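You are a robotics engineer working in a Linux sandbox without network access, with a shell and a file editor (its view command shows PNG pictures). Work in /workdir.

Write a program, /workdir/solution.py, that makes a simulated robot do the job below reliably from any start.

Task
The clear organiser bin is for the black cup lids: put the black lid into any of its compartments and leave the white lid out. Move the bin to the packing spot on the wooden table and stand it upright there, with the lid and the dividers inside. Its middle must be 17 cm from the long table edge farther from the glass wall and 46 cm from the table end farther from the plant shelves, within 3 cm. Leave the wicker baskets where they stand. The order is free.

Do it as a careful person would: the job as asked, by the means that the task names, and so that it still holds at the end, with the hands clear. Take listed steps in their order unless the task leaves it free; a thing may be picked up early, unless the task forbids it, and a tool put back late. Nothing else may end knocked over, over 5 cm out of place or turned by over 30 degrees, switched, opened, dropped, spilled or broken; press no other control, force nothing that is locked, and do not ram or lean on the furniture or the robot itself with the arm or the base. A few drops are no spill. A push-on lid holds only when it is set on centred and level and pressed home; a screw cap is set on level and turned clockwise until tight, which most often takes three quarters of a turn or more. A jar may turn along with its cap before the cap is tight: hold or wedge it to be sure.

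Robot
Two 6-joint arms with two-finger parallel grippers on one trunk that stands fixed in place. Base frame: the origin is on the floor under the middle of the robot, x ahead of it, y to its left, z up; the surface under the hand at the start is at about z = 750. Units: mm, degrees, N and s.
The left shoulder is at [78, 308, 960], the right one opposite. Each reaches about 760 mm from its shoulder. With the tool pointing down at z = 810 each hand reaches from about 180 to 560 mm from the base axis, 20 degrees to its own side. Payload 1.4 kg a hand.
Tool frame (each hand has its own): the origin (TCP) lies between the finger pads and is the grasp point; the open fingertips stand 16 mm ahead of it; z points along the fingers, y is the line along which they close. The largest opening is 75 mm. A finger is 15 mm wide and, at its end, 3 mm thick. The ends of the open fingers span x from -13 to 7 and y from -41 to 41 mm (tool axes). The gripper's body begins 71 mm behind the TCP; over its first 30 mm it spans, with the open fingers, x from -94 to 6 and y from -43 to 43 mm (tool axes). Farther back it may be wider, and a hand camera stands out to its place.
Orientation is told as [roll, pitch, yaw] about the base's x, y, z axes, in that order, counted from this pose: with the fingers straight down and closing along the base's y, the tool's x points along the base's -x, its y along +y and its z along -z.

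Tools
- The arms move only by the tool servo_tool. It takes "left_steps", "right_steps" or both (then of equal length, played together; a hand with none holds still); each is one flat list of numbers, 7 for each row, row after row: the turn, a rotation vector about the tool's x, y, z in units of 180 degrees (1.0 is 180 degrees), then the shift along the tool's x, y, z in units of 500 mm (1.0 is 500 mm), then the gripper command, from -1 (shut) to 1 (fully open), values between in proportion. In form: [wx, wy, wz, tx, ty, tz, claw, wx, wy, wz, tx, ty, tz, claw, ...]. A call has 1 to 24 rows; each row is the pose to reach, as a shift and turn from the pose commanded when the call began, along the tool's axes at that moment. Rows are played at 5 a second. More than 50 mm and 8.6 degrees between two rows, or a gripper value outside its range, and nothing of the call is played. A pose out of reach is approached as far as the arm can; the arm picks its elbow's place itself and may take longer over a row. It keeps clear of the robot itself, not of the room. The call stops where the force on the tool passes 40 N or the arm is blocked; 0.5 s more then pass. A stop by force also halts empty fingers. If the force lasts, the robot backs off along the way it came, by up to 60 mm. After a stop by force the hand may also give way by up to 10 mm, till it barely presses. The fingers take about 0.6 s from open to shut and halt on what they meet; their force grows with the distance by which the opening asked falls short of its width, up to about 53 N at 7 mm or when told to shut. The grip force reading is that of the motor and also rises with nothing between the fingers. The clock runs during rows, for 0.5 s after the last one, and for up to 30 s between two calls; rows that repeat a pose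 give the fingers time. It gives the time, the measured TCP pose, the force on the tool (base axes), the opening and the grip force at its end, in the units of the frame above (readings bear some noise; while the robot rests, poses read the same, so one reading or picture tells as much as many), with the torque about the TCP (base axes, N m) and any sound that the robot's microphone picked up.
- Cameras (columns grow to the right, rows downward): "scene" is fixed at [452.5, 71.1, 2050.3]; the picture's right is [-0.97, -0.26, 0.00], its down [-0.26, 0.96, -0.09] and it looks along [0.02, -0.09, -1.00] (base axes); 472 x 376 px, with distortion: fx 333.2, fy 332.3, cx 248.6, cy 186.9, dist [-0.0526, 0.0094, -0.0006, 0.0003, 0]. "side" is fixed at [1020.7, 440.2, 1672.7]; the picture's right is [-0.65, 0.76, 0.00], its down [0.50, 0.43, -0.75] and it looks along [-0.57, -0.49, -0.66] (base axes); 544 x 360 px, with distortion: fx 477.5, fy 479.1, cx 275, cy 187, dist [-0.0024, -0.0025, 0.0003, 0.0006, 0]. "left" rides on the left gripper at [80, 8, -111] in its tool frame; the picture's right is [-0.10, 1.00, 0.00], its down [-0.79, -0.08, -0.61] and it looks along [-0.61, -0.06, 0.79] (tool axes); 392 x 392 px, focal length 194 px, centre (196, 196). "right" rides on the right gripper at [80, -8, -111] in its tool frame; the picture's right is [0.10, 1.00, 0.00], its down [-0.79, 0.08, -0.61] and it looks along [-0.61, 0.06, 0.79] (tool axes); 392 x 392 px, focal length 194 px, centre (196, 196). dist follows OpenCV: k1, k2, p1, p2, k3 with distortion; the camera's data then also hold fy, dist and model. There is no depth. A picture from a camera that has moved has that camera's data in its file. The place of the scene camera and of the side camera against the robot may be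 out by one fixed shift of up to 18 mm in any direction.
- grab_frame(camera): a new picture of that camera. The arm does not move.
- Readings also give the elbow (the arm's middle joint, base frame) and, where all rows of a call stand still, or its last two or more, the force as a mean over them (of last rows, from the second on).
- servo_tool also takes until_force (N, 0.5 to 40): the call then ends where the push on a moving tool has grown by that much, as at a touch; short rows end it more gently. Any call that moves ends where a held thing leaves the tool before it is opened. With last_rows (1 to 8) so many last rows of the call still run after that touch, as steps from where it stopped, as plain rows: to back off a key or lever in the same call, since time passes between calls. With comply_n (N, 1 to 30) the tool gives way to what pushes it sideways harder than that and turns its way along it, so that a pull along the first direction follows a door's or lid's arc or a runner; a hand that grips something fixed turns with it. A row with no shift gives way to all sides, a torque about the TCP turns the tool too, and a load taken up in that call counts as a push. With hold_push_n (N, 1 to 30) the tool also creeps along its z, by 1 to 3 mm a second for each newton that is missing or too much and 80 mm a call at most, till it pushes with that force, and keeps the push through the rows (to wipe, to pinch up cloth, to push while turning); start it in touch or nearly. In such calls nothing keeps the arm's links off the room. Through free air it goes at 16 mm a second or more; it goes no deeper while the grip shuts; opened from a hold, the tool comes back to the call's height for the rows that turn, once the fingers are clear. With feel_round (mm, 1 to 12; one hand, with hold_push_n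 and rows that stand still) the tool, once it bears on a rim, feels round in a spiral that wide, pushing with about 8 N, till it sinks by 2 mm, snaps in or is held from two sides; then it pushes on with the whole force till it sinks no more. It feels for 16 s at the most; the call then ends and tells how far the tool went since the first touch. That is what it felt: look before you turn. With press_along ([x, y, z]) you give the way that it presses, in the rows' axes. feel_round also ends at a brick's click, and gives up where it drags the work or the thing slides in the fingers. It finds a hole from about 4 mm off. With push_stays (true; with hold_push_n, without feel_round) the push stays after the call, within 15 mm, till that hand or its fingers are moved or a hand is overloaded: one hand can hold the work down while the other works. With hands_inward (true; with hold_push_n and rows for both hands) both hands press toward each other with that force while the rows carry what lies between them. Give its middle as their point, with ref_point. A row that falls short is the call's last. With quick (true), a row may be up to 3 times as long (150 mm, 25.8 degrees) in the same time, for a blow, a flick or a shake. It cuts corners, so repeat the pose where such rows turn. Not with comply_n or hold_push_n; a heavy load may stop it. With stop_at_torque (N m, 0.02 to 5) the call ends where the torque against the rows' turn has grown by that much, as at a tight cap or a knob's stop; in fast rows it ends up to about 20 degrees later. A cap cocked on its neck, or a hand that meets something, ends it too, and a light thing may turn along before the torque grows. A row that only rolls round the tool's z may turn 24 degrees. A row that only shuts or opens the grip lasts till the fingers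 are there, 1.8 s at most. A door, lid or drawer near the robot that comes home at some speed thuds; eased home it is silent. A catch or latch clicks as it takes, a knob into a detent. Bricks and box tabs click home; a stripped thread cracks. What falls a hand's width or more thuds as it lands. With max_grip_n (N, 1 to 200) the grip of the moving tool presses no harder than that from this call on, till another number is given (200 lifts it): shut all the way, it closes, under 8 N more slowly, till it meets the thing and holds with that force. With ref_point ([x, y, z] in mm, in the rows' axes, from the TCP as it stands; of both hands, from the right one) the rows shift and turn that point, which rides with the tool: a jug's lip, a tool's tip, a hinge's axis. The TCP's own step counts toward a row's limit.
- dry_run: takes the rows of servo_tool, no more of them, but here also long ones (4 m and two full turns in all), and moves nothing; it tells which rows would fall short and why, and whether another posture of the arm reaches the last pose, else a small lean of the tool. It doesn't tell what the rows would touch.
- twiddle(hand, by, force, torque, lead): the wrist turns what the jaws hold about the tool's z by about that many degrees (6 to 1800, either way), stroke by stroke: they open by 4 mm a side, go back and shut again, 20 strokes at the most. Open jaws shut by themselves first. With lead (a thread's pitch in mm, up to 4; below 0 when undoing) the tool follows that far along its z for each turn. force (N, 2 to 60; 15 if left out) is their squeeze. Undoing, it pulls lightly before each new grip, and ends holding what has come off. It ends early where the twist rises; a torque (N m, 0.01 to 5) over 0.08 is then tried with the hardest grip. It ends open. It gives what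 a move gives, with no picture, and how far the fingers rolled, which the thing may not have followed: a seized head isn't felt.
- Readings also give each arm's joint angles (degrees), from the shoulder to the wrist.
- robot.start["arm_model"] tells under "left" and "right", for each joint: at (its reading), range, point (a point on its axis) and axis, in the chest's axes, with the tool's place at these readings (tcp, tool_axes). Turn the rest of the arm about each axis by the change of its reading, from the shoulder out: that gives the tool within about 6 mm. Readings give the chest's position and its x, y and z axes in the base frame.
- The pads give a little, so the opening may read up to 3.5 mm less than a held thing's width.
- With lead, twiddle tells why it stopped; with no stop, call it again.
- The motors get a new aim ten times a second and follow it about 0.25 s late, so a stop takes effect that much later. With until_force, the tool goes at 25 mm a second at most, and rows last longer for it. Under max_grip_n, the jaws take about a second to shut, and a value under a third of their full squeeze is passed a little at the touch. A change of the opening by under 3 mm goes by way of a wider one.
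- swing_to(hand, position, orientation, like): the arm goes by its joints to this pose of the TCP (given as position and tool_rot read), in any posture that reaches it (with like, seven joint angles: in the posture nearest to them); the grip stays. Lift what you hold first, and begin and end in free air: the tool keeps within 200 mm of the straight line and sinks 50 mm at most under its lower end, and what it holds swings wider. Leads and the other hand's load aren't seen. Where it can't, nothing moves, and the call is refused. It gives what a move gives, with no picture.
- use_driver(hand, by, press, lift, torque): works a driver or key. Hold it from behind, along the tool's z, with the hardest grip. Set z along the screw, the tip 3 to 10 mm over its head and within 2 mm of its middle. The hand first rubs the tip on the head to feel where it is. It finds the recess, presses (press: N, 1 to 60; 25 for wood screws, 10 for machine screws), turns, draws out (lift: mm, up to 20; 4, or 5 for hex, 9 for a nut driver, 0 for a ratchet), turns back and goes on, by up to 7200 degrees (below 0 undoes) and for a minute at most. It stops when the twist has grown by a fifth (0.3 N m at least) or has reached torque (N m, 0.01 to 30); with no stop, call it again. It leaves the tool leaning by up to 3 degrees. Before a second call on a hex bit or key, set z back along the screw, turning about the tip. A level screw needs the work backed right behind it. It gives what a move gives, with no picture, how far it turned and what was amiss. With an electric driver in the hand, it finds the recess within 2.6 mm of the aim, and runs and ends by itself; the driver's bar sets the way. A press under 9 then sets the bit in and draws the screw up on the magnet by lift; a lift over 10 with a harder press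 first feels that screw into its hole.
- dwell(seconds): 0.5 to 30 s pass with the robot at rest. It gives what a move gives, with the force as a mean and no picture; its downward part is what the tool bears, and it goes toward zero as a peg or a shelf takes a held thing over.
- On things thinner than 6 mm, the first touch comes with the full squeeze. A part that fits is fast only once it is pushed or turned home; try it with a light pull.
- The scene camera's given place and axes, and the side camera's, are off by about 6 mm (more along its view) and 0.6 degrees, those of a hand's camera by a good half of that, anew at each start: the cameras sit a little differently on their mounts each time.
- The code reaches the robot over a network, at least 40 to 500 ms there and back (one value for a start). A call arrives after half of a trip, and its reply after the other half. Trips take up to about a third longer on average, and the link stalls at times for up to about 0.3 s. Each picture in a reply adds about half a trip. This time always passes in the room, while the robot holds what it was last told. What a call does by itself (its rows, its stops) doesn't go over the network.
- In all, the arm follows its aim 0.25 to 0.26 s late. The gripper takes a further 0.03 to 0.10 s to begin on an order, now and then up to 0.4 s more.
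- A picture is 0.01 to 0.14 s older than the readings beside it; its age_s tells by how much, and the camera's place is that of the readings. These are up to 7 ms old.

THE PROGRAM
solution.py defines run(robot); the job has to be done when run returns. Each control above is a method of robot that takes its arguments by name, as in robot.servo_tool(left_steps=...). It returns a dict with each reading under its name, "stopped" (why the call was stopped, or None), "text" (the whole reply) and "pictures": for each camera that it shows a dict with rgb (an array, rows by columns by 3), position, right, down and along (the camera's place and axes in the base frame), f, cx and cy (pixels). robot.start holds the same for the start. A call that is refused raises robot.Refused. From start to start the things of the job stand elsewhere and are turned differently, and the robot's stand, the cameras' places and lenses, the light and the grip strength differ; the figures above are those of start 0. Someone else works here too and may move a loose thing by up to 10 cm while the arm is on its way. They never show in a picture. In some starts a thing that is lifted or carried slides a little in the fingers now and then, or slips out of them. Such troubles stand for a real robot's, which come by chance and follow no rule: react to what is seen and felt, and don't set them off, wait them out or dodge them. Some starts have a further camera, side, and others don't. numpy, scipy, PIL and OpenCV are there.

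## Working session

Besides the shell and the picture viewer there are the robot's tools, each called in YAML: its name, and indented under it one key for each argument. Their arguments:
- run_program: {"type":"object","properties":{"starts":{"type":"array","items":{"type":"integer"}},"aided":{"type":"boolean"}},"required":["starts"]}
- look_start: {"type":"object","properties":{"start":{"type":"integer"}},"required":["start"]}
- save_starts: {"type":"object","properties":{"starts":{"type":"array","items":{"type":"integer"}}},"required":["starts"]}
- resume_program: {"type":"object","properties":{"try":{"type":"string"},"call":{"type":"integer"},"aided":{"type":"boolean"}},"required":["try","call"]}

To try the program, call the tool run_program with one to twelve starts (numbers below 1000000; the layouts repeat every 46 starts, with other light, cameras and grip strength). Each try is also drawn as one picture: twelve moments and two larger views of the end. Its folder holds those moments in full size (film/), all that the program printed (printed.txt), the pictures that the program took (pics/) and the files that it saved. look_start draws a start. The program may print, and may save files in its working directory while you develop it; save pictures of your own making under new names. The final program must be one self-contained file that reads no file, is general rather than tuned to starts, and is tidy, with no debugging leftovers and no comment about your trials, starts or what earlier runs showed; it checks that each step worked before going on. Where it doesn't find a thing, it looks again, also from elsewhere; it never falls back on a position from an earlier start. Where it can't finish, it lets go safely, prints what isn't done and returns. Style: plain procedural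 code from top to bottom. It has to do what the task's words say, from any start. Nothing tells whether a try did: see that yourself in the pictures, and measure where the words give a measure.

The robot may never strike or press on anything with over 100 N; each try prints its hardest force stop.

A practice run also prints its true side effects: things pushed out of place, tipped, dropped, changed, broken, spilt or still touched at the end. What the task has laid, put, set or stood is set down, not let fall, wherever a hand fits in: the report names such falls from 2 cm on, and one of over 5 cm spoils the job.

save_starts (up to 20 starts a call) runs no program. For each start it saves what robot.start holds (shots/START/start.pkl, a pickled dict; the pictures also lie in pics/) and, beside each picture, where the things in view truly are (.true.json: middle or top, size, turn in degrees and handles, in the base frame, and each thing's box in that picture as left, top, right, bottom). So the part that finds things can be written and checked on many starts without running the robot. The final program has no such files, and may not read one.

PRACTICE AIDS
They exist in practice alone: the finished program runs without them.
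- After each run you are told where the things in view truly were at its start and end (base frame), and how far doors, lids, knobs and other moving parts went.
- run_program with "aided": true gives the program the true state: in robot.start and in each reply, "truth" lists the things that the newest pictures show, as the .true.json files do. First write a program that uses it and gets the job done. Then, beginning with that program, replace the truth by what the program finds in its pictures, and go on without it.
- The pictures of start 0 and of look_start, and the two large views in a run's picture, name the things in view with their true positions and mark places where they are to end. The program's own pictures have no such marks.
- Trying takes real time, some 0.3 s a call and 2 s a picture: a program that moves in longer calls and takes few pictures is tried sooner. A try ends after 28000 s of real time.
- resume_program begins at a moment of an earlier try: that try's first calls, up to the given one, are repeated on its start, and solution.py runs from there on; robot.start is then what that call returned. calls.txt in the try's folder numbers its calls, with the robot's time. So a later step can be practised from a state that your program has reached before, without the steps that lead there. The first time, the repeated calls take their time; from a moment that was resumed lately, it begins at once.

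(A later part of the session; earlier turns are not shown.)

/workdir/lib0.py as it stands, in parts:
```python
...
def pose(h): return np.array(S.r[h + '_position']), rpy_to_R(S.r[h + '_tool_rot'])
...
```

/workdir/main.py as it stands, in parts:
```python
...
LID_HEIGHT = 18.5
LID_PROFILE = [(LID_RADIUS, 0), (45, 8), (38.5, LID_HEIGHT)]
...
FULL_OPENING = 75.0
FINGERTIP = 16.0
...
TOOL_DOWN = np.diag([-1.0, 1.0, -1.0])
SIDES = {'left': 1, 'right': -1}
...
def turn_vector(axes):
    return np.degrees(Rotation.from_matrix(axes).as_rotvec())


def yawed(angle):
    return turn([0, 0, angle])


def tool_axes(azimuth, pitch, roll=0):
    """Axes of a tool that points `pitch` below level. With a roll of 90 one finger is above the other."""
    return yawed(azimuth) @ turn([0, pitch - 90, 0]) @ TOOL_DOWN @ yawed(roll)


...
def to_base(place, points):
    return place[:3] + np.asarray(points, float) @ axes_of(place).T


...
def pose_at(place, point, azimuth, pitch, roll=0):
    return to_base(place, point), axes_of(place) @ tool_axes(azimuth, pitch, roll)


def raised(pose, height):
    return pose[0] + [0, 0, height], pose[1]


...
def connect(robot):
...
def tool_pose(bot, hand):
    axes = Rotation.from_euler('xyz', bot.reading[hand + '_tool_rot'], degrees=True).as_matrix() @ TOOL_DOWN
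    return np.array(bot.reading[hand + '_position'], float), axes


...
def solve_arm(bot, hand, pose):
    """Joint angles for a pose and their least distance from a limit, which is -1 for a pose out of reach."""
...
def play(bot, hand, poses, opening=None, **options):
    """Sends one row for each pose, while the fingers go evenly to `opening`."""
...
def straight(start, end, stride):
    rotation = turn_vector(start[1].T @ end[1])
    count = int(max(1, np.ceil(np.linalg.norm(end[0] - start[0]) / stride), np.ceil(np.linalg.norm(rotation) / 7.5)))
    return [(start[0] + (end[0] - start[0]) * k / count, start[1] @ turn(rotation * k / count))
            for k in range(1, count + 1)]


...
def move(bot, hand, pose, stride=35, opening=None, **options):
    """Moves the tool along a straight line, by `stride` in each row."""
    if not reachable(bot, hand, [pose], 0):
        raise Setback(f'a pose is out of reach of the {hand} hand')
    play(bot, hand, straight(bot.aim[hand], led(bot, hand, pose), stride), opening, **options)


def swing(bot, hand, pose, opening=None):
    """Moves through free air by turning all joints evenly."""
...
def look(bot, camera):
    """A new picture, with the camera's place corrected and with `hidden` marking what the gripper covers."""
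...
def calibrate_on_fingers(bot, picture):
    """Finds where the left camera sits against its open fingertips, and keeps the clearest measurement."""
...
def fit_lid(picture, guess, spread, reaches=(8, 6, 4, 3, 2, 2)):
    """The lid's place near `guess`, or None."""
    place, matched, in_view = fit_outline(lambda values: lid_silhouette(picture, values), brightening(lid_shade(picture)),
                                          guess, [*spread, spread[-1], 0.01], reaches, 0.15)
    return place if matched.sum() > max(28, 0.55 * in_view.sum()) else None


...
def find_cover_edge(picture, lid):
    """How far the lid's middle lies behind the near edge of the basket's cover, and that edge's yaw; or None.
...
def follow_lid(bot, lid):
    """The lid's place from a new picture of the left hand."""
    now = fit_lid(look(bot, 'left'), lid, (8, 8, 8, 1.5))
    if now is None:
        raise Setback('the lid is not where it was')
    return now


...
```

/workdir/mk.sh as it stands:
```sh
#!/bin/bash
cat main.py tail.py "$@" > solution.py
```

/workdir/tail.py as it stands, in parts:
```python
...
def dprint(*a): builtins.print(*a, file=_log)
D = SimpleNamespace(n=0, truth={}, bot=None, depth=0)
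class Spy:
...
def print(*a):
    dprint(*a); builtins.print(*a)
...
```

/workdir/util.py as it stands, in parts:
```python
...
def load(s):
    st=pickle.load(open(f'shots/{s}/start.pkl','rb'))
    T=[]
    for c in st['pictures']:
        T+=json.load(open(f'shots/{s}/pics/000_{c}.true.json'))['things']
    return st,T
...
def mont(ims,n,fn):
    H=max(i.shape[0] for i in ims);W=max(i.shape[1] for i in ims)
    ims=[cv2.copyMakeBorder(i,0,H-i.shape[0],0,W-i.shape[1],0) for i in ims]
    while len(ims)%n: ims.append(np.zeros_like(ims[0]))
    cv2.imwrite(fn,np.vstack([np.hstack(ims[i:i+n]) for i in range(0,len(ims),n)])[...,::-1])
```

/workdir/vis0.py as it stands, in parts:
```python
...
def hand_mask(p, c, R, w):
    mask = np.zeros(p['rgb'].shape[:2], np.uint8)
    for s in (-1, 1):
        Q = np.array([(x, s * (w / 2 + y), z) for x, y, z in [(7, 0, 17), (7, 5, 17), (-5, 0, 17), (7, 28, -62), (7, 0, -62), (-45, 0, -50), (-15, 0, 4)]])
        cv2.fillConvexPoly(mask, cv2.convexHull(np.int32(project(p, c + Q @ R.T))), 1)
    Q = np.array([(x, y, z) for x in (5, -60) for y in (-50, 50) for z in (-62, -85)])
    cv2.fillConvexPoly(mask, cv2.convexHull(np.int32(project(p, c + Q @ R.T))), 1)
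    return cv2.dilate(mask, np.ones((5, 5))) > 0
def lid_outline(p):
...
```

run_program:
  starts: [3,9,12,29]
  aided: true

```text
start 3: the program ran to its end; ended at 77 s after 40 calls; force stops 0; side effects: none; picture: runs/010_start3/film.png
truly, at the start (base frame, mm): cup lid middle [620.0, 170.0, 863.0], turned -90.0 degrees; clear organiser bin middle [524.0, -177.0, 838.0], turned -90.0 degrees; wooden table top [720.0, 0.0, 750.0], turned -90.0 degrees; short divider middle [522.0, -237.0, 818.0], turned 0.0 degrees; long divider middle [519.0, -177.0, 818.0], turned -90.0 degrees; short divider middle [522.0, -117.0, 818.0], turned 0.0 degrees; cup lid middle [470.0, 557.0, 759.0], turned -90.0 degrees; large basket lid middle [700.0, 250.0, 849.0], turned -90.0 degrees; large lidded basket middle [700.0, 250.0, 797.0], turned -90.0 degrees
truly, at the end (base frame, mm): cup lid middle [700.0, 161.0, 863.0], turned -90.0 degrees; clear organiser bin middle [452.0, -242.0, 838.0], turned -89.0 degrees; wooden table top [720.0, 0.0, 750.0], turned -90.0 degrees; large basket lid middle [700.0, 250.0, 849.0], turned -90.0 degrees; large lidded basket middle [700.0, 250.0, 797.0], turned -90.0 degrees; short divider middle [450.0, -182.0, 818.0], turned -1.0 degrees
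Setback: the lid is not where it was
The lid does not overhang.

start 9: the program ran to its end; ended at 85 s after 43 calls; force stops 0; side effects: none; picture: runs/010_start9/film.png
truly, at the start (base frame, mm): cup lid middle [212.0, 594.0, 863.0], turned -45.0 degrees; clear organiser bin middle [587.0, 8.0, 838.0], turned -45.0 degrees; wooden table top [403.0, 544.0, 750.0], turned -45.0 degrees; short divider middle [544.0, 49.0, 818.0], turned 45.0 degrees; long divider middle [584.0, 4.0, 818.0], turned -45.0 degrees; short divider middle [629.0, -36.0, 818.0], turned 45.0 degrees; large basket lid middle [212.0, 707.0, 849.0], turned -45.0 degrees
truly, at the end (base frame, mm): cup lid middle [228.0, 633.0, 863.0], turned -34.0 degrees; clear organiser bin middle [385.0, 178.0, 838.0], turned -62.0 degrees; wooden table top [403.0, 544.0, 750.0], turned -45.0 degrees; large basket lid middle [215.0, 712.0, 849.0], turned -44.0 degrees; cup lid middle [28.0, 566.0, 759.0], turned -45.0 degrees; large lidded basket middle [214.0, 709.0, 797.0], turned -45.0 degrees
Setback: the lid is not in the fingers
The lid does not overhang.

start 12: the program ran to its end; ended at 70 s after 35 calls; force stops 0; side effects: none; picture: runs/010_start12/film.png
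truly, at the start (base frame, mm): cup lid middle [520.0, 220.0, 863.0], turned -90.0 degrees; clear organiser bin middle [595.0, -125.0, 838.0], turned -90.0 degrees; wooden table top [620.0, 50.0, 750.0], turned -90.0 degrees; large basket lid middle [600.0, 300.0, 849.0], turned -90.0 degrees; large lidded basket middle [600.0, 300.0, 797.0], turned -90.0 degrees; short divider middle [593.0, -185.0, 818.0], turned 0.0 degrees; long divider middle [590.0, -125.0, 818.0], turned -90.0 degrees; cup lid middle [370.0, 566.0, 759.0], turned -90.0 degrees; short divider middle [593.0, -65.0, 818.0], turned 0.0 degrees
truly, at the end (base frame, mm): cup lid middle [609.0, 207.0, 863.0], turned -90.0 degrees; clear organiser bin middle [354.0, -193.0, 838.0], turned -90.0 degrees; wooden table top [620.0, 50.0, 750.0], turned -90.0 degrees; large basket lid middle [600.0, 300.0, 849.0], turned -90.0 degrees; large lidded basket middle [600.0, 300.0, 797.0], turned -90.0 degrees; short divider middle [354.0, -133.0, 818.0], turned 0.0 degrees
Setback: the lid is not where it was
The lid does not overhang.

start 29: the program ran to its end; ended at 111 s after 49 calls; force stops 0; side effects: none; picture: runs/010_start29/film.png
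truly, at the start (base frame, mm): cup lid middle [177.0, 559.0, 863.0], turned -45.0 degrees; clear organiser bin middle [571.0, 29.0, 838.0], turned -45.0 degrees; wooden table top [368.0, 509.0, 750.0], turned -45.0 degrees; short divider middle [527.0, 70.0, 818.0], turned 45.0 degrees; long divider middle [567.0, 25.0, 818.0], turned -45.0 degrees; short divider middle [612.0, -15.0, 818.0], turned 45.0 degrees; large basket lid middle [177.0, 672.0, 849.0], turned -45.0 degrees; cup lid middle [25.0, 498.0, 759.0], turned -45.0 degrees; large lidded basket middle [177.0, 672.0, 797.0], turned -45.0 degrees
truly, at the end (base frame, mm): cup lid middle [177.0, 559.0, 863.0], turned -45.0 degrees; clear organiser bin middle [348.0, 151.0, 838.0], turned -74.0 degrees; wooden table top [368.0, 509.0, 750.0], turned -45.0 degrees; cup lid middle [25.0, 498.0, 759.0], turned -45.0 degrees; large basket lid middle [177.0, 672.0, 849.0], turned -45.0 degrees; large lidded basket middle [177.0, 672.0, 797.0], turned -45.0 degrees; paper cup middle [-445.0, 870.0, 805.0], turned -35.0 degrees
Setback: the left hand does not see the black lid
Setback: the left hand does not see the black lid
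Setback: the left hand does not see the black lid
Setback: the left hand does not see the black lid
Setback: the left hand does not see the black lid
Not done.
```

```bash
cd /workdir && for s in 3 12 9; do echo == $s; awk '/let_go_of_bin/{f=1} f' runs/010_start$s/log.txt | cut -c1-200 | grep -v "shift\|^        err"; done
```

```text
== 3
 23 38s let_go_of_bin right 1 p [322.4, -251.0, 810.1] F [-0.2, 0.4, 0.6] open 2.7 50.9 q [ 20  14 132  33  91 -69]  
 24 39s set_fingers right 4 p [320.1, -251.6, 810.2] F [-0.2, 0.7, 0.3] open 39.7 0.1 q [ 20  14 132  33  91 -68]  
 25 41s move right 4 p [317.6, -250.0, 869.8] F [0.4, -1.3, -2.6] open 39.7 0.0 q [ 21   5 125  48  91 -68]  
 26 43s move right 6 p [316.5, -250.4, 998.8] F [-2.8, -1.4, -3.4] open 39.7 0.0 q [ 21   0 101  79  91 -68]  
 27 48s swing right 23 p [138.6, -586.4, 1020.8] F [1.1, -0.2, 1.0] open 74.8 0.0 q [-74   2  92  71  90   0]  
      TRUE clear organiser bin [452.0, -242.0, 838.0] yaw -89.0 tilt 0 [750.0, 926.0]
    28 fit_bin [ 433.3 -244.7  751.9   -0.     0.1    1.1]
    28 find_lid [598.1 164.7 860.    0.    0.   -0.1]
 29 56s swing left 24 p [516.3, 165.2, 998.9] F [3.2, -2.2, 2.1] open 75.0 0.2 q [ 25  24  78  50 102 -67]  
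    30 find_lid [608.3 181.7 860.    0.    0.   -0.1]
    30 fit_lid [619.  174.9 841.2  -0.3   2.6  -0.1]
    30 find_cover_edge (np.float64(25.0), np.float64(3.9028080598056984))
    30 choose_approach (0, 25)
 31 58s swing left 6 p [559.3, 170.1, 947.8] F [2.3, -2.3, 2.8] open 75.0 0.1 q [ 27  24 114 -16 117 -74]  
    32 fit_lid [622.1 169.9 843.6  -1.1   2.6   3.9]
 33 60s move left 4 p [560.8, 166.2, 875.5] F [-0.1, 0.8, 4.0] open 75.0 0.1 q [ 28  34 117 -30 117 -74]  
      TRUE black [700.0, 161.0, 863.0] yaw -90.0 tilt 0 [853.0, 872.0]
    34 fit_lid None
Setback: the lid is not where it was
 35 62s move left 6 p [560.1, 166.3, 996.9] F [4.3, -1.9, -0.4] open 75.0 0.2 q [ 28  19 107  -4 117 -74]  
 36 68s swing left 24 p [158.4, 595.4, 1009.6] F [1.1, -0.2, -2.5] open 75.0 0.1 q [-70   4  94  67  92  -3]  
 37 68s swing left 1 p [139.4, 588.0, 1014.1] F [0.3, 0.1, -1.3] open 75.0 0.1 q [-74   3  93  70  90   0]  
    38 fit_bin [ 433.3 -244.6  751.9    0.     0.1    1.1]
    38 find_lid [676.2 155.7 860.    0.    0.   -0.1]
 39 76s swing left 24 p [591.4, 156.7, 1002.7] F [1.4, -1.7, 1.6] open 75.0 0.1 q [ 22  45  44  63 100 -70]  
    40 find_lid [687.2 171.6 860.    0.    0.   -0.1]
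    40 fit_lid [699.3 166.5 841.4  -0.2   2.1  -0.1]
    40 find_cover_edge (np.float64(110.0), np.float64(2.9028079113135687))
The lid does not overhang.
== 12
 18 32s let_go_of_bin right 1 p [227.8, -191.8, 815.6] F [2.1, 0.8, 0.3] open 2.9 55.6 q [ 45   1 145  31  94 -47]  
 19 33s set_fingers right 4 p [226.6, -192.2, 815.5] F [1.1, 0.5, -0.2] open 39.7 0.1 q [ 45   1 145  31  93 -47]  
 20 35s move right 4 p [220.9, -192.0, 873.7] F [0.5, -0.6, -2.2] open 39.7 0.0 q [ 46  -9 138  48  93 -46]  
 21 36s move right 5 p [220.5, -195.8, 999.1] F [-1.0, -0.8, -2.8] open 39.7 0.2 q [ 46 -15 113  79  93 -47]  
 22 42s swing right 24 p [137.0, -586.7, 1018.8] F [-0.8, 5.3, -3.8] open 73.8 0.0 q [-75   2  93  70  90   0]  
      TRUE clear organiser bin [354.0, -193.0, 838.0] yaw -90.0 tilt 0 [750.0, 926.0]
    23 fit_bin [ 335.2 -182.   754.8   -0.     0.1    0.4]
    23 find_lid [498.4 229.7 870.    0.    0.    0.1]
 24 50s swing left 24 p [417.5, 227.7, 1006.4] F [4.4, -0.6, 2.2] open 74.9 0.0 q [ 23  -1 107  47 101 -70]  
    25 find_lid [513.1 225.3 850.    0.    0.    0.1]
    25 fit_lid [521.6 218.6 833.8   0.6   2.2   0.1]
    25 find_cover_edge (np.float64(27.0), np.float64(-0.8572837711412614))
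    25 choose_approach (0, 25)
 26 52s swing left 6 p [458.6, 217.6, 937.3] F [-0.4, 0.4, 2.2] open 74.9 0.2 q [ 26   3 145 -28 112 -78]  
    27 fit_lid [529.2 219.8 838.4   0.9   2.7  -0.9]
 28 54s move left 4 p [463.2, 219.6, 868.0] F [-2.4, -1.1, 3.4] open 74.9 0.0 q [ 26  20 148 -47 112 -78]  
      TRUE black [609.0, 207.0, 863.0] yaw -90.0 tilt 0 [853.0, 872.0]
    29 fit_lid None
Setback: the lid is not where it was
 30 56s move left 6 p [463.3, 220.1, 997.9] F [-0.5, 0.1, -4.0] open 74.9 0.0 q [ 26  -6 135  -8 112 -79]  
 31 61s swing left 24 p [171.0, 594.0, 1011.2] F [-2.5, -3.5, -3.2] open 74.9 0.2 q [-68   2  96  64  92  -7]  
 32 62s swing left 2 p [137.5, 591.0, 1022.1] F [1.6, 0.1, 0.4] open 74.9 0.1 q [-75   2  92  70  90   0]  
    33 fit_bin [ 335.1 -181.9  754.9   -0.     0.2    0.4]
    33 find_lid [586.7 216.8 860.    0.    0.    0.1]
 34 70s swing left 24 p [505.3, 215.0, 998.8] F [1.1, 0.5, 0.5] open 74.9 0.0 q [ 20  17  88  47  99 -73]  
    35 find_lid [602.4 212.1 850.    0.    0.    0.1]
    35 fit_lid [610.9 206.6 835.5   1.    2.3   0.1]
    35 find_cover_edge (np.float64(120.0), np.float64(-0.8572837994312993))
The lid does not overhang.
== 9
 20 37s let_go_of_bin right 2 p [270.6, 123.5, 822.8] F [2.1, 3.6, 0.3] open 2.8 54.3 q [ 69  55  60  62  94 -52]  
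 21 39s set_fingers right 4 p [268.5, 122.8, 822.7] F [0.8, 1.4, 1.1] open 39.6 0.0 q [ 69  55  60  62  93 -52]  
 22 41s move right 4 p [260.3, 121.0, 878.7] F [3.2, 7.5, -0.7] open 39.6 0.1 q [ 70  53  52  73  93 -51]  
 23 42s move right 5 p [256.8, 120.3, 997.4] F [-1.3, -3.9, -3.8] open 39.6 0.1 q [ 71  29  66  63  96 -50]  
 24 48s swing right 21 p [325.3, -450.2, 1019.2] F [5.2, -3.4, 2.6] open 73.8 0.0 q [-29   3  92  70  90  -1]  
      TRUE clear organiser bin [385.0, 178.0, 838.0] yaw -62.0 tilt 0 [750.0, 926.0]
    25 fit_bin [357.9 185.8 751.   -0.    0.1  28.6]
    25 find_lid [179.5 594.8 860.    0.    0.   46.1]
 26 55s swing left 21 p [147.4, 521.0, 999.2] F [0.4, 1.4, 2.2] open 74.9 0.0 q [-54 -34 131  54  96 -79]  
    27 find_lid [202.7 590.5 860.    0.    0.   46.1]
    27 fit_lid [212.8 595.  844.4  -1.    1.5  46.1]
    27 find_cover_edge (np.float64(27.0), np.float64(47.08578675292828))
    27 choose_approach (30, 35)
 28 58s swing left 5 p [189.4, 544.8, 941.5] F [-3.2, 0.1, 1.6] open 74.9 0.1 q [-36 -29 156   7 122 -64]  
    29 fit_lid [213.7 597.6 847.6  -1.2   1.   47.1]
 30 59s move left 4 p [188.5, 547.9, 871.7] F [0.8, -1.8, 1.6] open 74.9 0.0 q [-37 -11 166 -21 122 -64]  
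    31 fit_lid [211.  597.  849.9  -0.9   0.6  47.1]
 32 61s move left 4 p [188.4, 569.6, 872.2] F [-1.7, -1.8, 0.3] open 74.9 0.0 q [-42  -7 164 -25 118 -68]  
    33 fit_lid [212.  597.6 850.   -0.6   0.3  47.1]
 34 63s move left 4 p [191.3, 581.2, 873.2] F [-0.1, -2.5, 3.1] open 74.9 0.1 q [-44  -5 163 -27 117 -69]  
    35 fit_lid [212.  596.7 850.7  -0.8   0.3  47.1]
 36 66s move left 7 p [191.9, 580.5, 903.9] F [0.2, 1.5, -2.5] open 23.6 0.0 q [-44 -14 159 -14 117 -69]  
 37 68s set_fingers left 4 p [192.0, 580.6, 904.1] F [0.1, -0.1, -1.0] open 0.0 0.1 q [-44 -14 159 -14 117 -69]  
 38 70s move left 4 p [191.0, 579.7, 941.5] F [0.7, 0.0, -5.4] open 0.0 0.0 q [-44 -22 154   0 117 -69]  
Setback: the lid is not in the fingers
 39 71s move left 3 p [191.6, 578.3, 999.7] F [0.3, 1.1, -3.3] open 0.0 0.2 q [-43 -28 143  16 117 -69]  
 40 76s swing left 21 p [-91.8, 555.5, 1018.4] F [3.1, -4.4, -4.0] open 75.0 0.0 q [-121    2   94   70   90    0]  
      TRUE black [228.0, 633.0, 863.0] yaw -34.0 tilt 0 [853.0, 872.0]
      TRUE large basket lid [215.0, 712.0, 849.0] yaw -44.0 tilt 0 [845.0, 853.0]
      TRUE large lidded basket [214.0, 709.0, 797.0] yaw -45.0 tilt 0 [750.0, 845.0]
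    41 fit_bin [357.8 185.8 751.2  -0.    0.1  28.6]
    41 find_lid [195.7 628.7 870.    0.    0.   46.1]
 42 84s swing left 23 p [139.6, 573.0, 1009.8] F [-0.8, 2.5, 2.0] open 75.0 0.0 q [ -73  -25  124   54   77 -114]  
    43 find_lid [222.  631.2 860.    0.    0.   46.1]
    43 fit_lid [232.1 632.4 845.2  -1.3   1.1  46.1]
    43 find_cover_edge (np.float64(64.0), np.float64(47.085786743679186))
The lid does not overhang.
```

```bash
cd /workdir && cat > showg.py <<'E'
import sys,glob
from util import *
sc=float(sys.argv[1]); n=int(sys.argv[2]); ims=[]
for pat in sys.argv[3:]:
    for f in sorted(glob.glob('runs/'+pat+'.pkl')):
        im=pickle.load(open(f,'rb'))['pic']['rgb']; im=np.uint8(255*(im/255.)**0.8)
        im=cv2.resize(im,None,fx=sc,fy=sc,interpolation=cv2.INTER_CUBIC)
        cv2.putText(im,f[5:-4],(5,18),0,0.5,(255,255,0),1); ims.append(im)
mont(ims,n,'v/a.png'); print(len(ims))
E
python showg.py 1 4 '010_start3/g*left' '010_start12/g*left' '010_start9/g*left' '010_start29/g03*left'
```

```text
16
```

View /workdir/v/a.png

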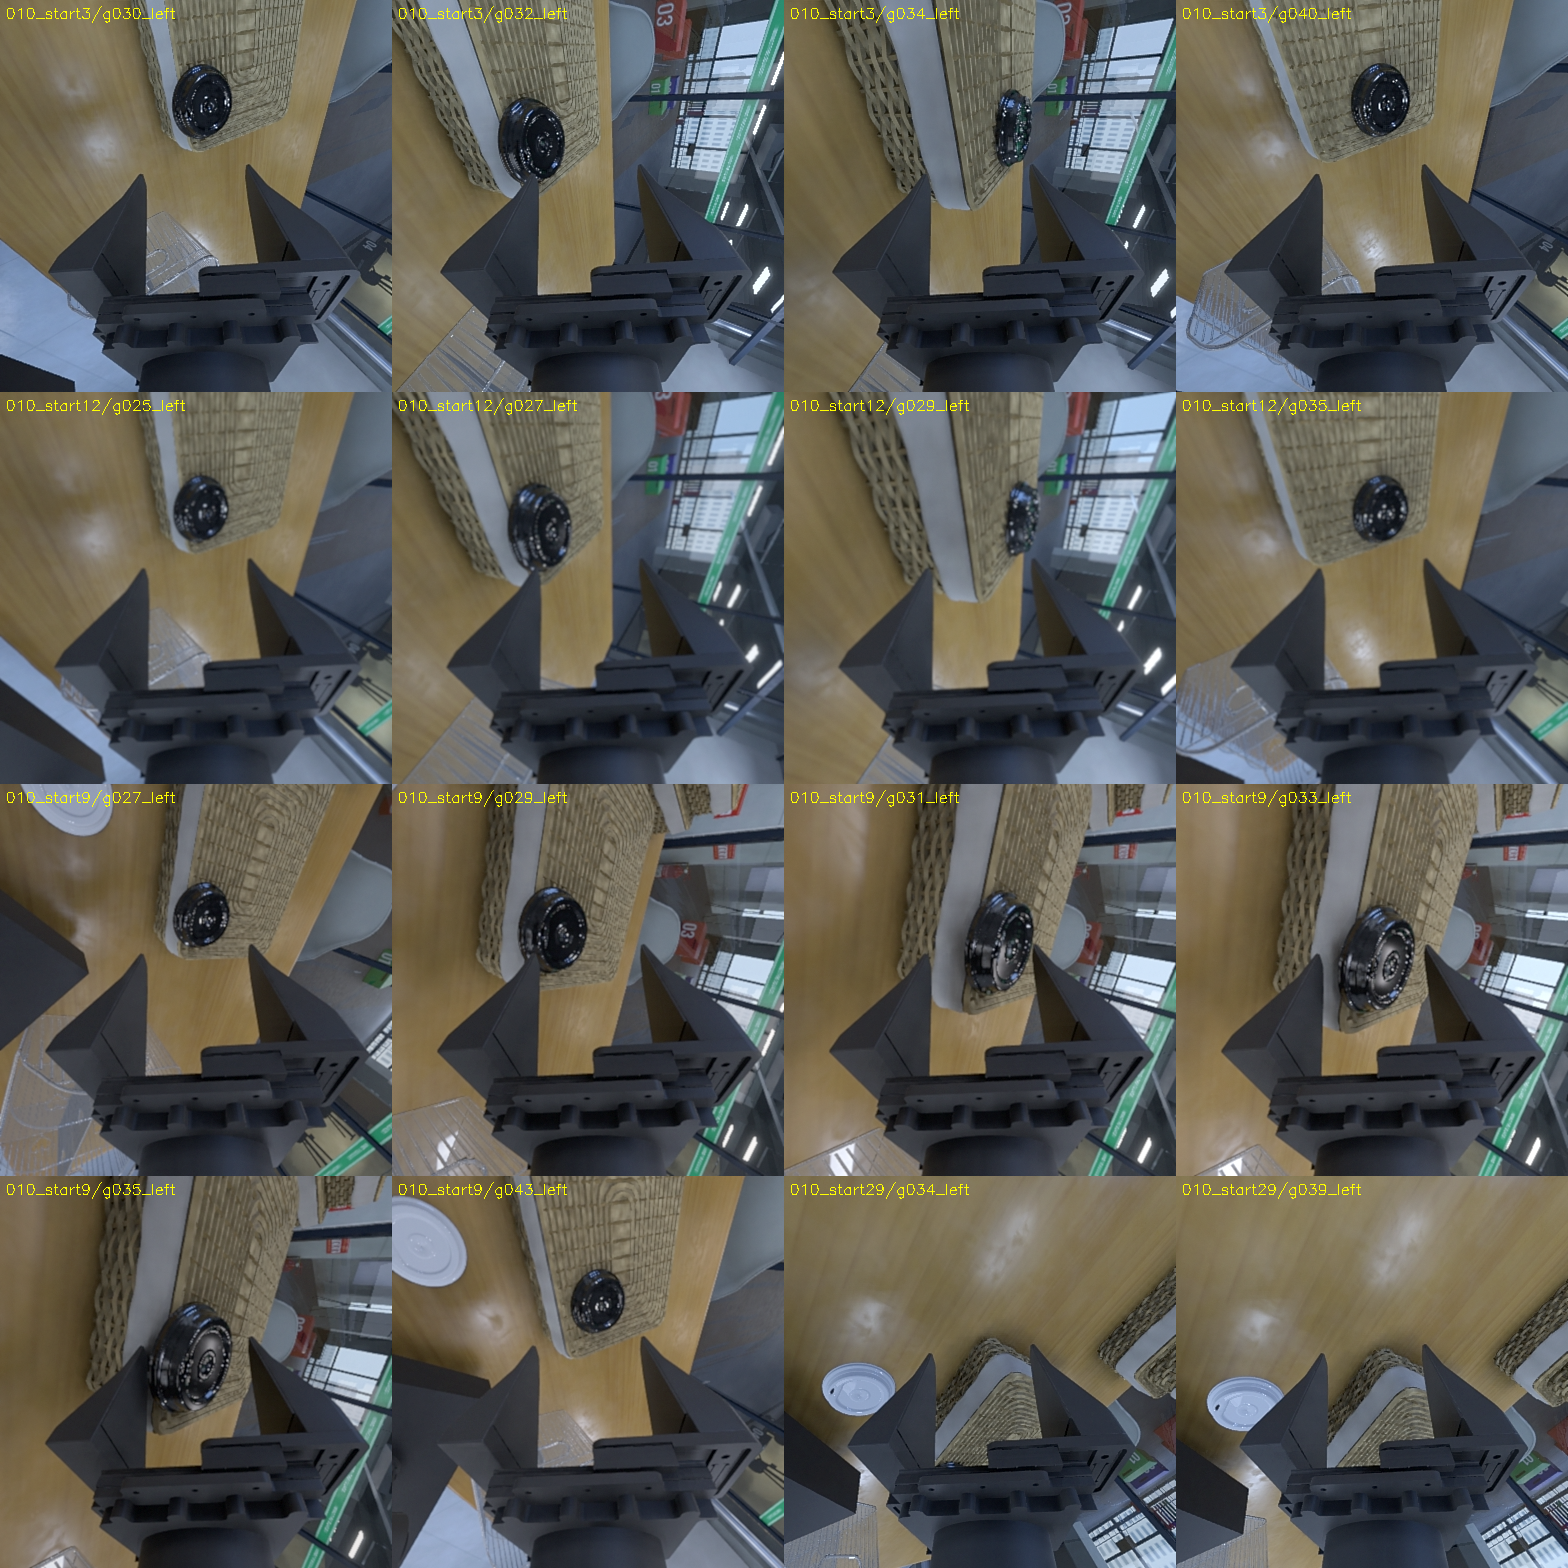

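```bash
cd /workdir && grep -n "find_lid\|clear_of\|TRUE clear" runs/010_start29/log.txt | head; ls runs/010_start29/*.pkl | tr '\n' ' '; cat > t35.py <<'E'
from util import mont
import glob,pickle
exec(open('main.py').read())
ims=[]
for f in ('runs/010_start29/g008_scene.pkl',sorted(glob.glob('runs/010_start29/g*_scene.pkl'))[-1]):
    picture=pickle.load(open(f,'rb'))['pic']
    rgb = cv2.GaussianBlur(picture['rgb'].astype(np.float32), (0, 0), 0.7)
    warmth = rgb[..., 0] - rgb[..., 2]
    wood = np.median(rgb[warmth >= np.percentile(warmth, 90), 0])
    dark = (rgb[..., 0] < 0.45 * wood) & (warmth < 0.08 * wood) & ~picture['hidden']
    dark = cv2.morphologyEx(np.uint8(dark), cv2.MORPH_CLOSE, np.ones((3, 3)))
    ims+=[cv2.resize(picture['rgb'],None,fx=1.6,fy=1.6,interpolation=cv2.INTER_CUBIC),cv2.resize(np.dstack([dark*255]*3),None,fx=1.6,fy=1.6,interpolation=0)]
mont(ims,2,'v/a.png')
E
python t35.py
```

```text
2:      TRUE clear organiser bin [571.0, 29.0, 838.0] yaw -45.0 tilt 0 [750.0, 926.0]
20:    8 find_lid [-75.4 710.1 750.    0.    0.   45. ]
21:    8 clear_of_robot [376.  149.7 750.    0.    0.   30. ]
22:    8 clear_of_robot [376.  149.7 750.    0.    0.   30. ]
29:    12 clear_of_robot [376.  149.7 750.    0.    0.   16. ]
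33:      TRUE clear organiser bin [569.0, 27.0, 838.0] yaw -45.0 tilt 0 [750.0, 926.0]
36:      TRUE clear organiser bin [361.0, 152.0, 838.0] yaw -75.0 tilt 0 [750.0, 926.0]
39:      TRUE clear organiser bin [354.0, 153.0, 838.0] yaw -74.0 tilt 0 [750.0, 926.0]
42:      TRUE clear organiser bin [348.0, 151.0, 838.0] yaw -74.0 tilt 0 [750.0, 926.0]
53:    27 find_lid [-77.6 709.4 750.    0.    0.   45. ]
runs/010_start29/g003_scene.pkl runs/010_start29/g006_scene.pkl runs/010_start29/g007_scene.pkl runs/010_start29/g008_scene.pkl runs/010_start29/g010_right.pkl runs/010_start29/g012_right.pkl runs/010_start29/g015_scene.pkl runs/010_start29/g017_scene.pkl runs/010_start29/g019_scene.pkl runs/010_start29/g021_scene.pkl runs/010_start29/g027_scene.pkl runs/010_start29/g029_left.pkl runs/010_start29/g032_scene.pkl runs/010_start29/g034_left.pkl runs/010_start29/g037_scene.pkl runs/010_start29/g039_left.pkl runs/010_start29/g042_scene.pkl runs/010_start29/g044_left.pkl runs/010_start29/g047_scene.pkl runs/010_start29/g049_left.pkl 
```

View /workdir/v/a.png

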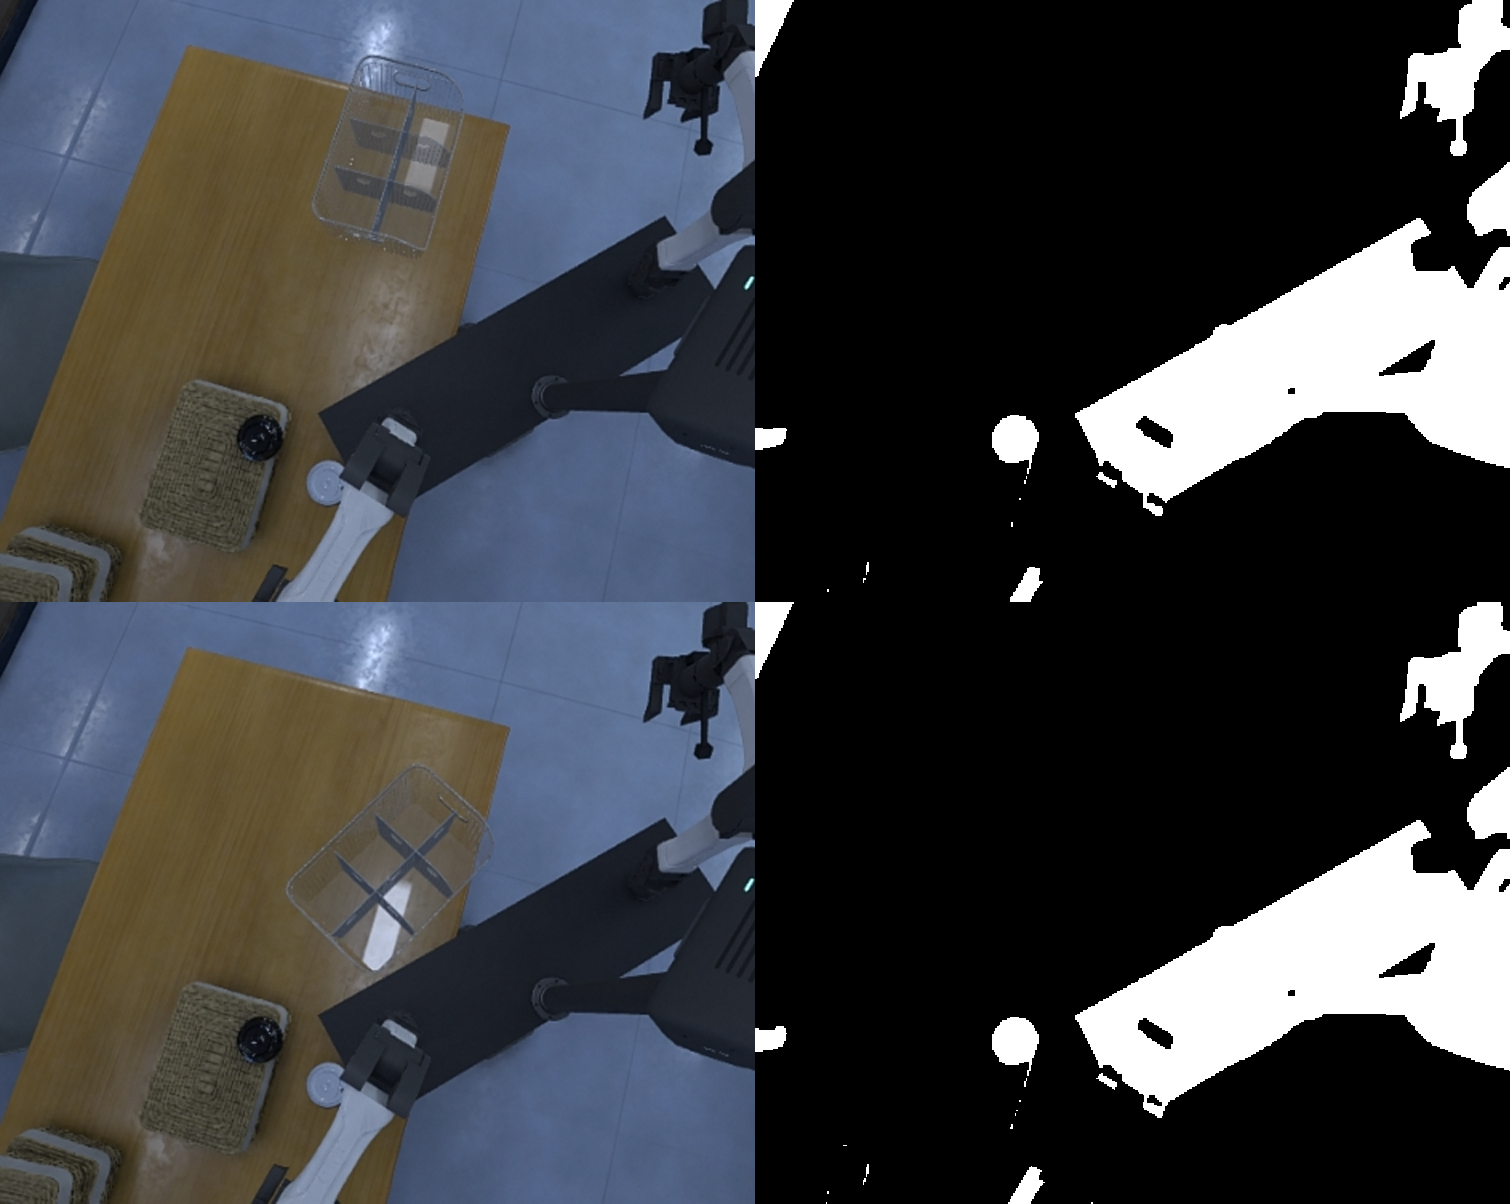

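```bash
cd /workdir && python - <<'E'
s=open('main.py').read()
s=s.replace("""    dark = cv2.morphologyEx(np.uint8(dark), cv2.MORPH_CLOSE, np.ones((3, 3)))
    best, lid = 0.25, None""","""    dark = cv2.morphologyEx(np.uint8(dark), cv2.MORPH_CLOSE, np.ones((3, 3)))
    dark = cv2.morphologyEx(dark, cv2.MORPH_OPEN, np.ones((4, 4)))
    best, lid = 0.45, None""")
s=s.replace("np.ones((4, 4)))","np.ones((5, 5)))")
open('main.py','w').write(s)
E
cat > resume.py <<'E'

def resumed(robot, start, table=None):
    spy = Spy(robot); st = pickle.load(open('/workdir/shots/%d/start.pkl' % start, 'rb')); spy.start = st
    bot = connect(spy); calibrate_on_fingers(bot, st['pictures']['left'])
    bot.reading = robot.dwell(seconds=0.5)
    for h in SIDES: bot.aim[h] = tool_pose(bot, h); bot.opening[h] = FULL_OPENING if bot.reading[h + '_opening'] > 70 else bot.reading[h + '_opening']
    return bot
def resync(bot, hand, pose):
    like = np.insert(solve_arm(bot, hand, pose)[0], 2, 0)
    bot.reading = bot.robot.swing_to(hand=hand, position=pose[0].tolist(), orientation=Rotation.from_matrix(pose[1] @ TOOL_DOWN).as_euler('xyz', degrees=True).tolist(), like=like.tolist())
    bot.aim[hand] = pose; D.n += 1
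    p = tool_pose(bot, hand); dprint('resync err', p[0] - pose[0], turn_vector(p[1] @ pose[1].T), bot.reading['text'][:300])
E
cat > e1.py <<'E'

def press_pose(lid, pitch, height, ahead=0):
    axes = tool_axes(0, pitch, 90)
    return pose_at(lid, np.array([ahead, 0, LID_HEIGHT + height + 3]) - FINGERTIP * axes[:, 2] - 2 * axes[:, 0], 0, pitch, 90)
def run(robot):
    bot = resumed(robot, 3)
    resync(bot, 'left', tool_pose(bot, 'left'))
    lid = np.array([699.3, 166.5, 841.4, -0.2, 2.1, 2.9])
    lid = follow_lid(bot, lid)
    swing(bot, 'left', press_pose(lid, 45, 40), 0)
    lid = follow_lid(bot, lid)
    move(bot, 'left', press_pose(lid, 45, 5), 10)
    lid = follow_lid(bot, lid)
    axes = bot.aim['left'][1]
    down = (np.array([0, 0, -1.]) @ axes).tolist()
    play(bot, 'left', [bot.aim['left']] * 6, hold_push_n=2, press_along=down, push_stays=True); dprint(bot.reading['text'])
    lid = follow_lid(bot, lid)
    for k in range(3):
        p = bot.aim['left']
        play(bot, 'left', straight(p, (p[0] + [-30, 0, 0], p[1]), 5), hold_push_n=2, press_along=down, push_stays=True); dprint(bot.reading['text'][:400])
        pic = look(bot, 'left')
        now = fit_lid(pic, lid + [-30, 0, 0, 0, 0, 0], (10, 10, 4, 1), (16, 12, 8, 4, 2, 2))
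        lid = now if now is not None else lid + [-30, 0, 0, 0, 0, 0]
        find_cover_edge(pic, lid)
    move(bot, 'left', raised(tool_pose(bot, 'left'), 40), 10)
    look(bot, 'left')
E
./mk.sh resume.py e1.py; tail -3 runs/010_start3/calls.txt
```

```text
38 68.4 s grab_frame
39 76.3 s servo_tool
40 76.4 s grab_frame
```

resume_program:
  try: "010_start3"
  call: 40
  aided: true

```text
start 3: the program ran to its end; ended at 92 s after 17 calls; force stops 0; side effects: basket large lid is still touched; picture: runs/011_start3/film.png
truly, at the start (base frame, mm): cup lid middle [620.0, 170.0, 863.0], turned -90.0 degrees; clear organiser bin middle [524.0, -177.0, 838.0], turned -90.0 degrees; wooden table top [720.0, 0.0, 750.0], turned -90.0 degrees; short divider middle [522.0, -237.0, 818.0], turned 0.0 degrees; long divider middle [519.0, -177.0, 818.0], turned -90.0 degrees; short divider middle [522.0, -117.0, 818.0], turned 0.0 degrees; cup lid middle [470.0, 557.0, 759.0], turned -90.0 degrees; large basket lid middle [700.0, 250.0, 849.0], turned -90.0 degrees; large lidded basket middle [700.0, 250.0, 797.0], turned -90.0 degrees
truly, at the end (base frame, mm): cup lid middle [704.0, 160.0, 863.0], turned -89.0 degrees; clear organiser bin middle [453.0, -243.0, 838.0], turned -89.0 degrees; wooden table top [720.0, 0.0, 750.0], turned -90.0 degrees; large basket lid middle [700.0, 250.0, 849.0], turned -90.0 degrees; large lidded basket middle [700.0, 250.0, 797.0], turned -90.0 degrees; short divider middle [452.0, -183.0, 818.0], turned 0.0 degrees; long divider middle [450.0, -242.0, 818.0], turned -89.0 degrees; cup lid middle [470.0, 557.0, 759.0], turned -90.0 degrees
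```

```bash
cd /workdir && cat runs/011_start3/log.txt | cut -c1-260 | grep -v "^right\|^chest\|^left_\(elb\|wrist_t\|grasp\|open\|joint\)"; python showg.py 1.2 4 '011_start3/g*left'
```

```text
      TRUE black [700.0, 161.0, 863.0] yaw -90.0 tilt 0 [853.0, 872.0]
      TRUE clear organiser bin [453.0, -243.0, 838.0] yaw -89.0 tilt 0 [750.0, 926.0]
      TRUE large basket lid [700.0, 250.0, 849.0] yaw -90.0 tilt 0 [845.0, 853.0]
      TRUE large lidded basket [700.0, 250.0, 797.0] yaw -90.0 tilt 0 [750.0, 845.0]
    shift [-2.5  1.1  3.2] 0.96
resync err [-0.1 -0.1  0.2] [-0.1  0.   0.1] time: 78.2
left_position: [591.7, 155.0, 1001.9]
left_tool_rot: [30.2, -0.8, -90.1]
left_wrist_force: [0.0, -0.4, -0.5]
rig
    shift [-2.5  1.1  3.2] 0.96
    2 fit_lid [699.  165.5 841.6  -0.2   2.2   2.9]
  3 80s swing left 5 p [686.6, 162.1, 916.6] F [-12.1, 4.4, -1.7] open 0.2 38.7 q [ 20  60  42  38 105 -73]  
        err [-4.  -1.2  1.8] [-0.2  0.5 -0.2]
    4 fit_lid [701.  164.3 846.1  -0.1   2.4   2.9]
  5 82s move left 4 p [690.1, 161.4, 883.4] F [-6.0, 2.0, -0.7] open 0.2 38.4 q [ 20  62  46  32 105 -73]  
        err [-1.2 -0.4 -1. ] [0.1 0.1 0.1]
    6 fit_lid [701.  164.4 847.   -0.4   2.1   2.9]
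  7 84s run left 6 p [695.5, 159.2, 880.2] F [-5.5, 1.1, 1.9] open 0.2 38.8 q [ 20  63  47  29 105 -73]  
time: 83.9
left_position: [695.5, 159.2, 880.2]
left_tool_rot: [44.1, -0.4, -87.1]
left_wrist_force: [-5.5, 1.1, 1.9]
left_mean force: [-0.28, -0.12, 2.46]
left_still pressing with: 2
left joints allow a turn about the tool's z of: [40.0, -190.0]
      TRUE black [704.0, 160.0, 863.0] yaw -90.0 tilt 0 [853.0, 872.0]
    8 fit_lid [704.4 163.7 846.3  -0.6   2.6   2.9]
  9 86s run left 6 p [680.8, 161.7, 878.9] F [6.2, -2.1, 2.4] open 0.2 38.7 q [ 21  56  64  15 107 -73]  
time: 86.0
left_position: [680.8, 161.7, 878.9]
left_tool_rot: [48.2, -0.9, -86.6]
left_wrist_force: [6.2, -2.1, 2.4]
left_still pressing with: 2
    10 fit_lid None
    10 find_cover_edge (np.float64(83.0), np.float64(0.9000018028284473))
 11 88s run left 6 p [660.8, 160.1, 876.9] F [6.3, -3.0, 5.2] open 0.2 39.3 q [ 22  50  77   4 108 -73]  
time: 88.1
left_position: [660.8, 160.1, 876.9]
left_tool_rot: [51.3, -1.4, -86.6]
left_wrist_force: [6.3, -3.0, 5.2]
left_still pressing with: 2
    12 fit_lid None
    12 find_cover_edge (np.float64(53.0), np.float64(1.9000018028284473))
 13 90s run left 6 p [626.0, 159.8, 858.9] F [8.2, -3.1, 1.1] open 0.2 39.2 q [ 23  46  88   0 109 -71]  
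time: 90.3
left_position: [626.0, 159.8, 858.9]
left_tool_rot: [49.5, -1.1, -86.6]
left_wrist_force: [8.2, -3.1, 1.1]
left_still pressing with: 2
    14 fit_lid None
    14 find_cover_edge (np.float64(23.0), np.float64(0.9000018028284473))
 15 92s move left 4 p [629.3, 159.6, 859.6] F [1.2, -0.4, 3.2] open 0.2 38.9 q [ 23  46  89  -3 110 -71]  
        err [  3.3  -0.2 -39.3] [-0.5 -1.6  0.3]
8
```

View /workdir/v/a.png

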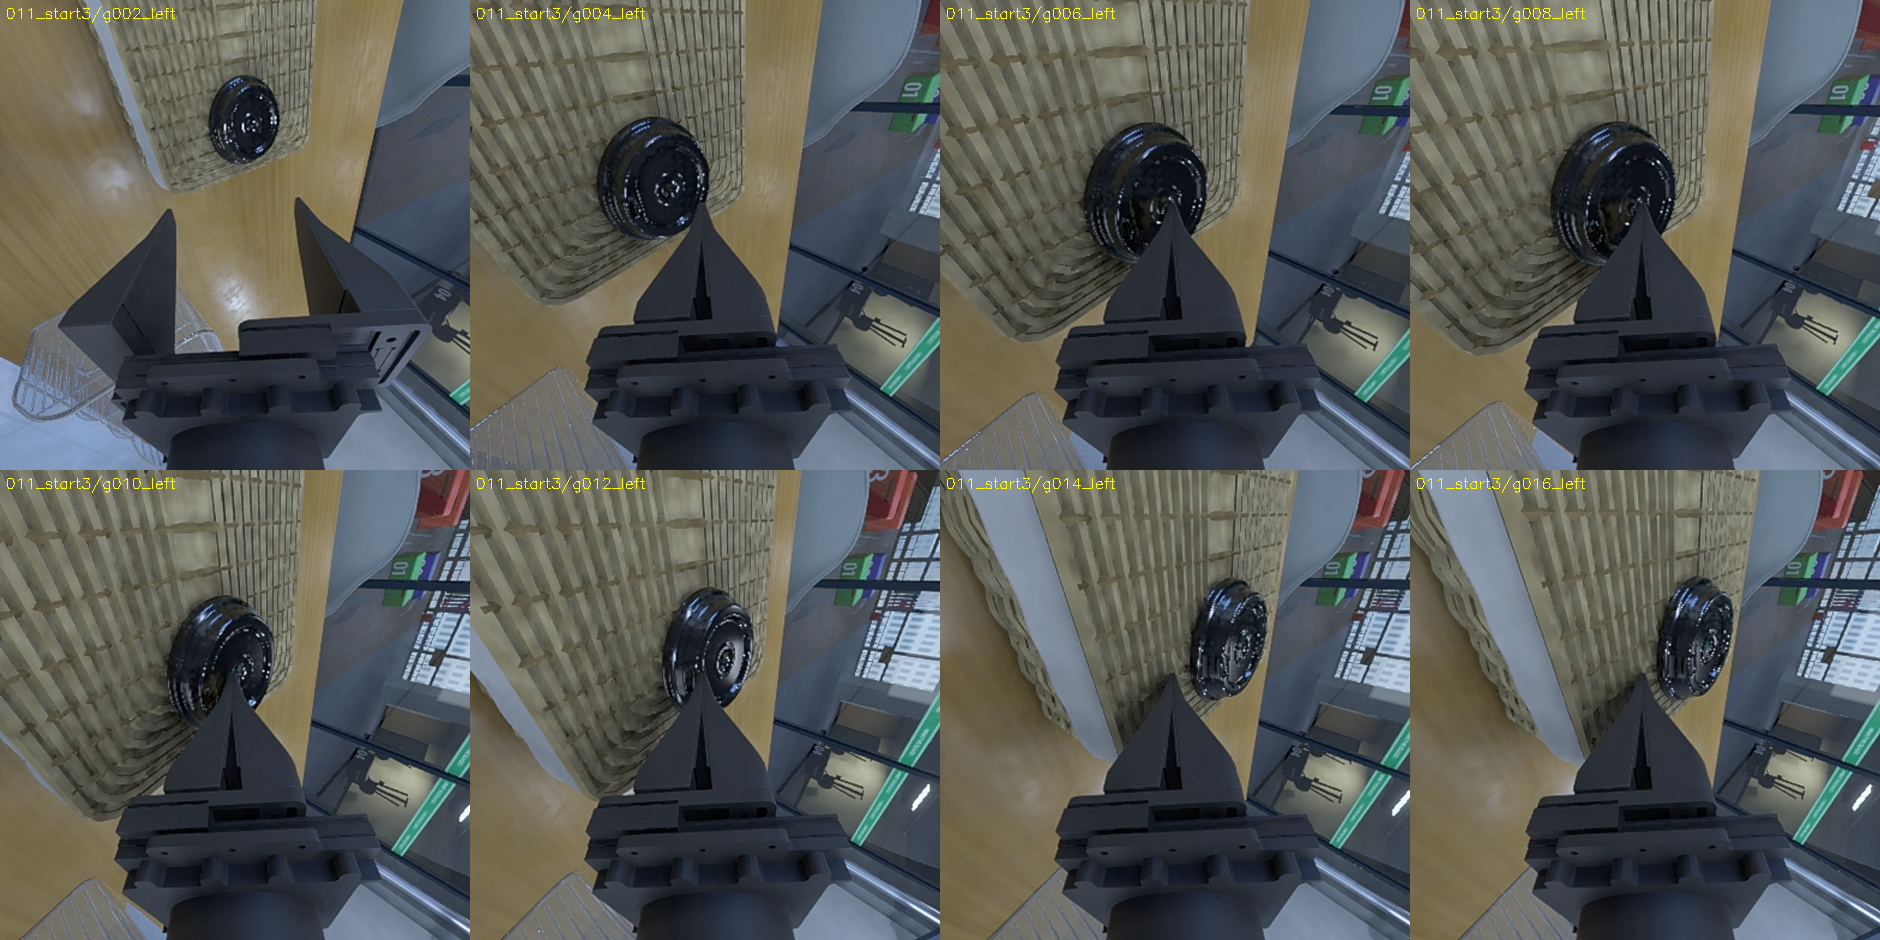

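```bash
cd /workdir && cat > e1.py <<'E'

def hook_pose(lid, azimuth, pitch, slack=0.0, height=0.0):
    axes = tool_axes(azimuth, pitch, 90)
    ahead = LID_PROFILE[-1][0] + (LID_HEIGHT - 7) / np.tan(np.radians(pitch - 10)) + slack
    tip = yawed(azimuth) @ [ahead, 0, 10 + height]
    return pose_at(lid, tip - FINGERTIP * axes[:, 2] + 4 * axes[:, 0], azimuth, pitch, 90)
def run(robot):
    bot = resumed(robot, 3)
    resync(bot, 'left', tool_pose(bot, 'left'))
    lid = np.array([699.3, 166.5, 841.4, -0.2, 2.1, 2.9])
    lid = follow_lid(bot, lid)
    for p in (25, 30, 35, 40): dprint(p, solve_arm(bot, 'left', hook_pose(lid, -5, p, 5))[1], solve_arm(bot, 'left', hook_pose(lid, -5, p, 5, 30))[1])
    pitch = 30
    swing(bot, 'left', hook_pose(lid, -5, pitch, -20, 45), 0)
    lid = follow_lid(bot, lid)
    move(bot, 'left', hook_pose(lid, -5, pitch, 5, 16), 10)
    lid = follow_lid(bot, lid)
    move(bot, 'left', hook_pose(lid, -5, pitch, 5), 5)
    lid = follow_lid(bot, lid)
    for k in range(3):
        guess = np.r_[to_base(lid, [-25, 0, 0]), lid[3:]]
        move(bot, 'left', hook_pose(guess, -5, pitch), 6)
        pic = look(bot, 'left')
        now = fit_lid(pic, guess, (10, 10, 4, 1), (16, 12, 8, 4, 2, 2))
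        lid = now if now is not None else guess
        find_cover_edge(pic, lid)
    move(bot, 'left', raised(tool_pose(bot, 'left'), 40), 10)
    look(bot, 'left')
E
./mk.sh resume.py e1.py
```

```text
(no output)
```

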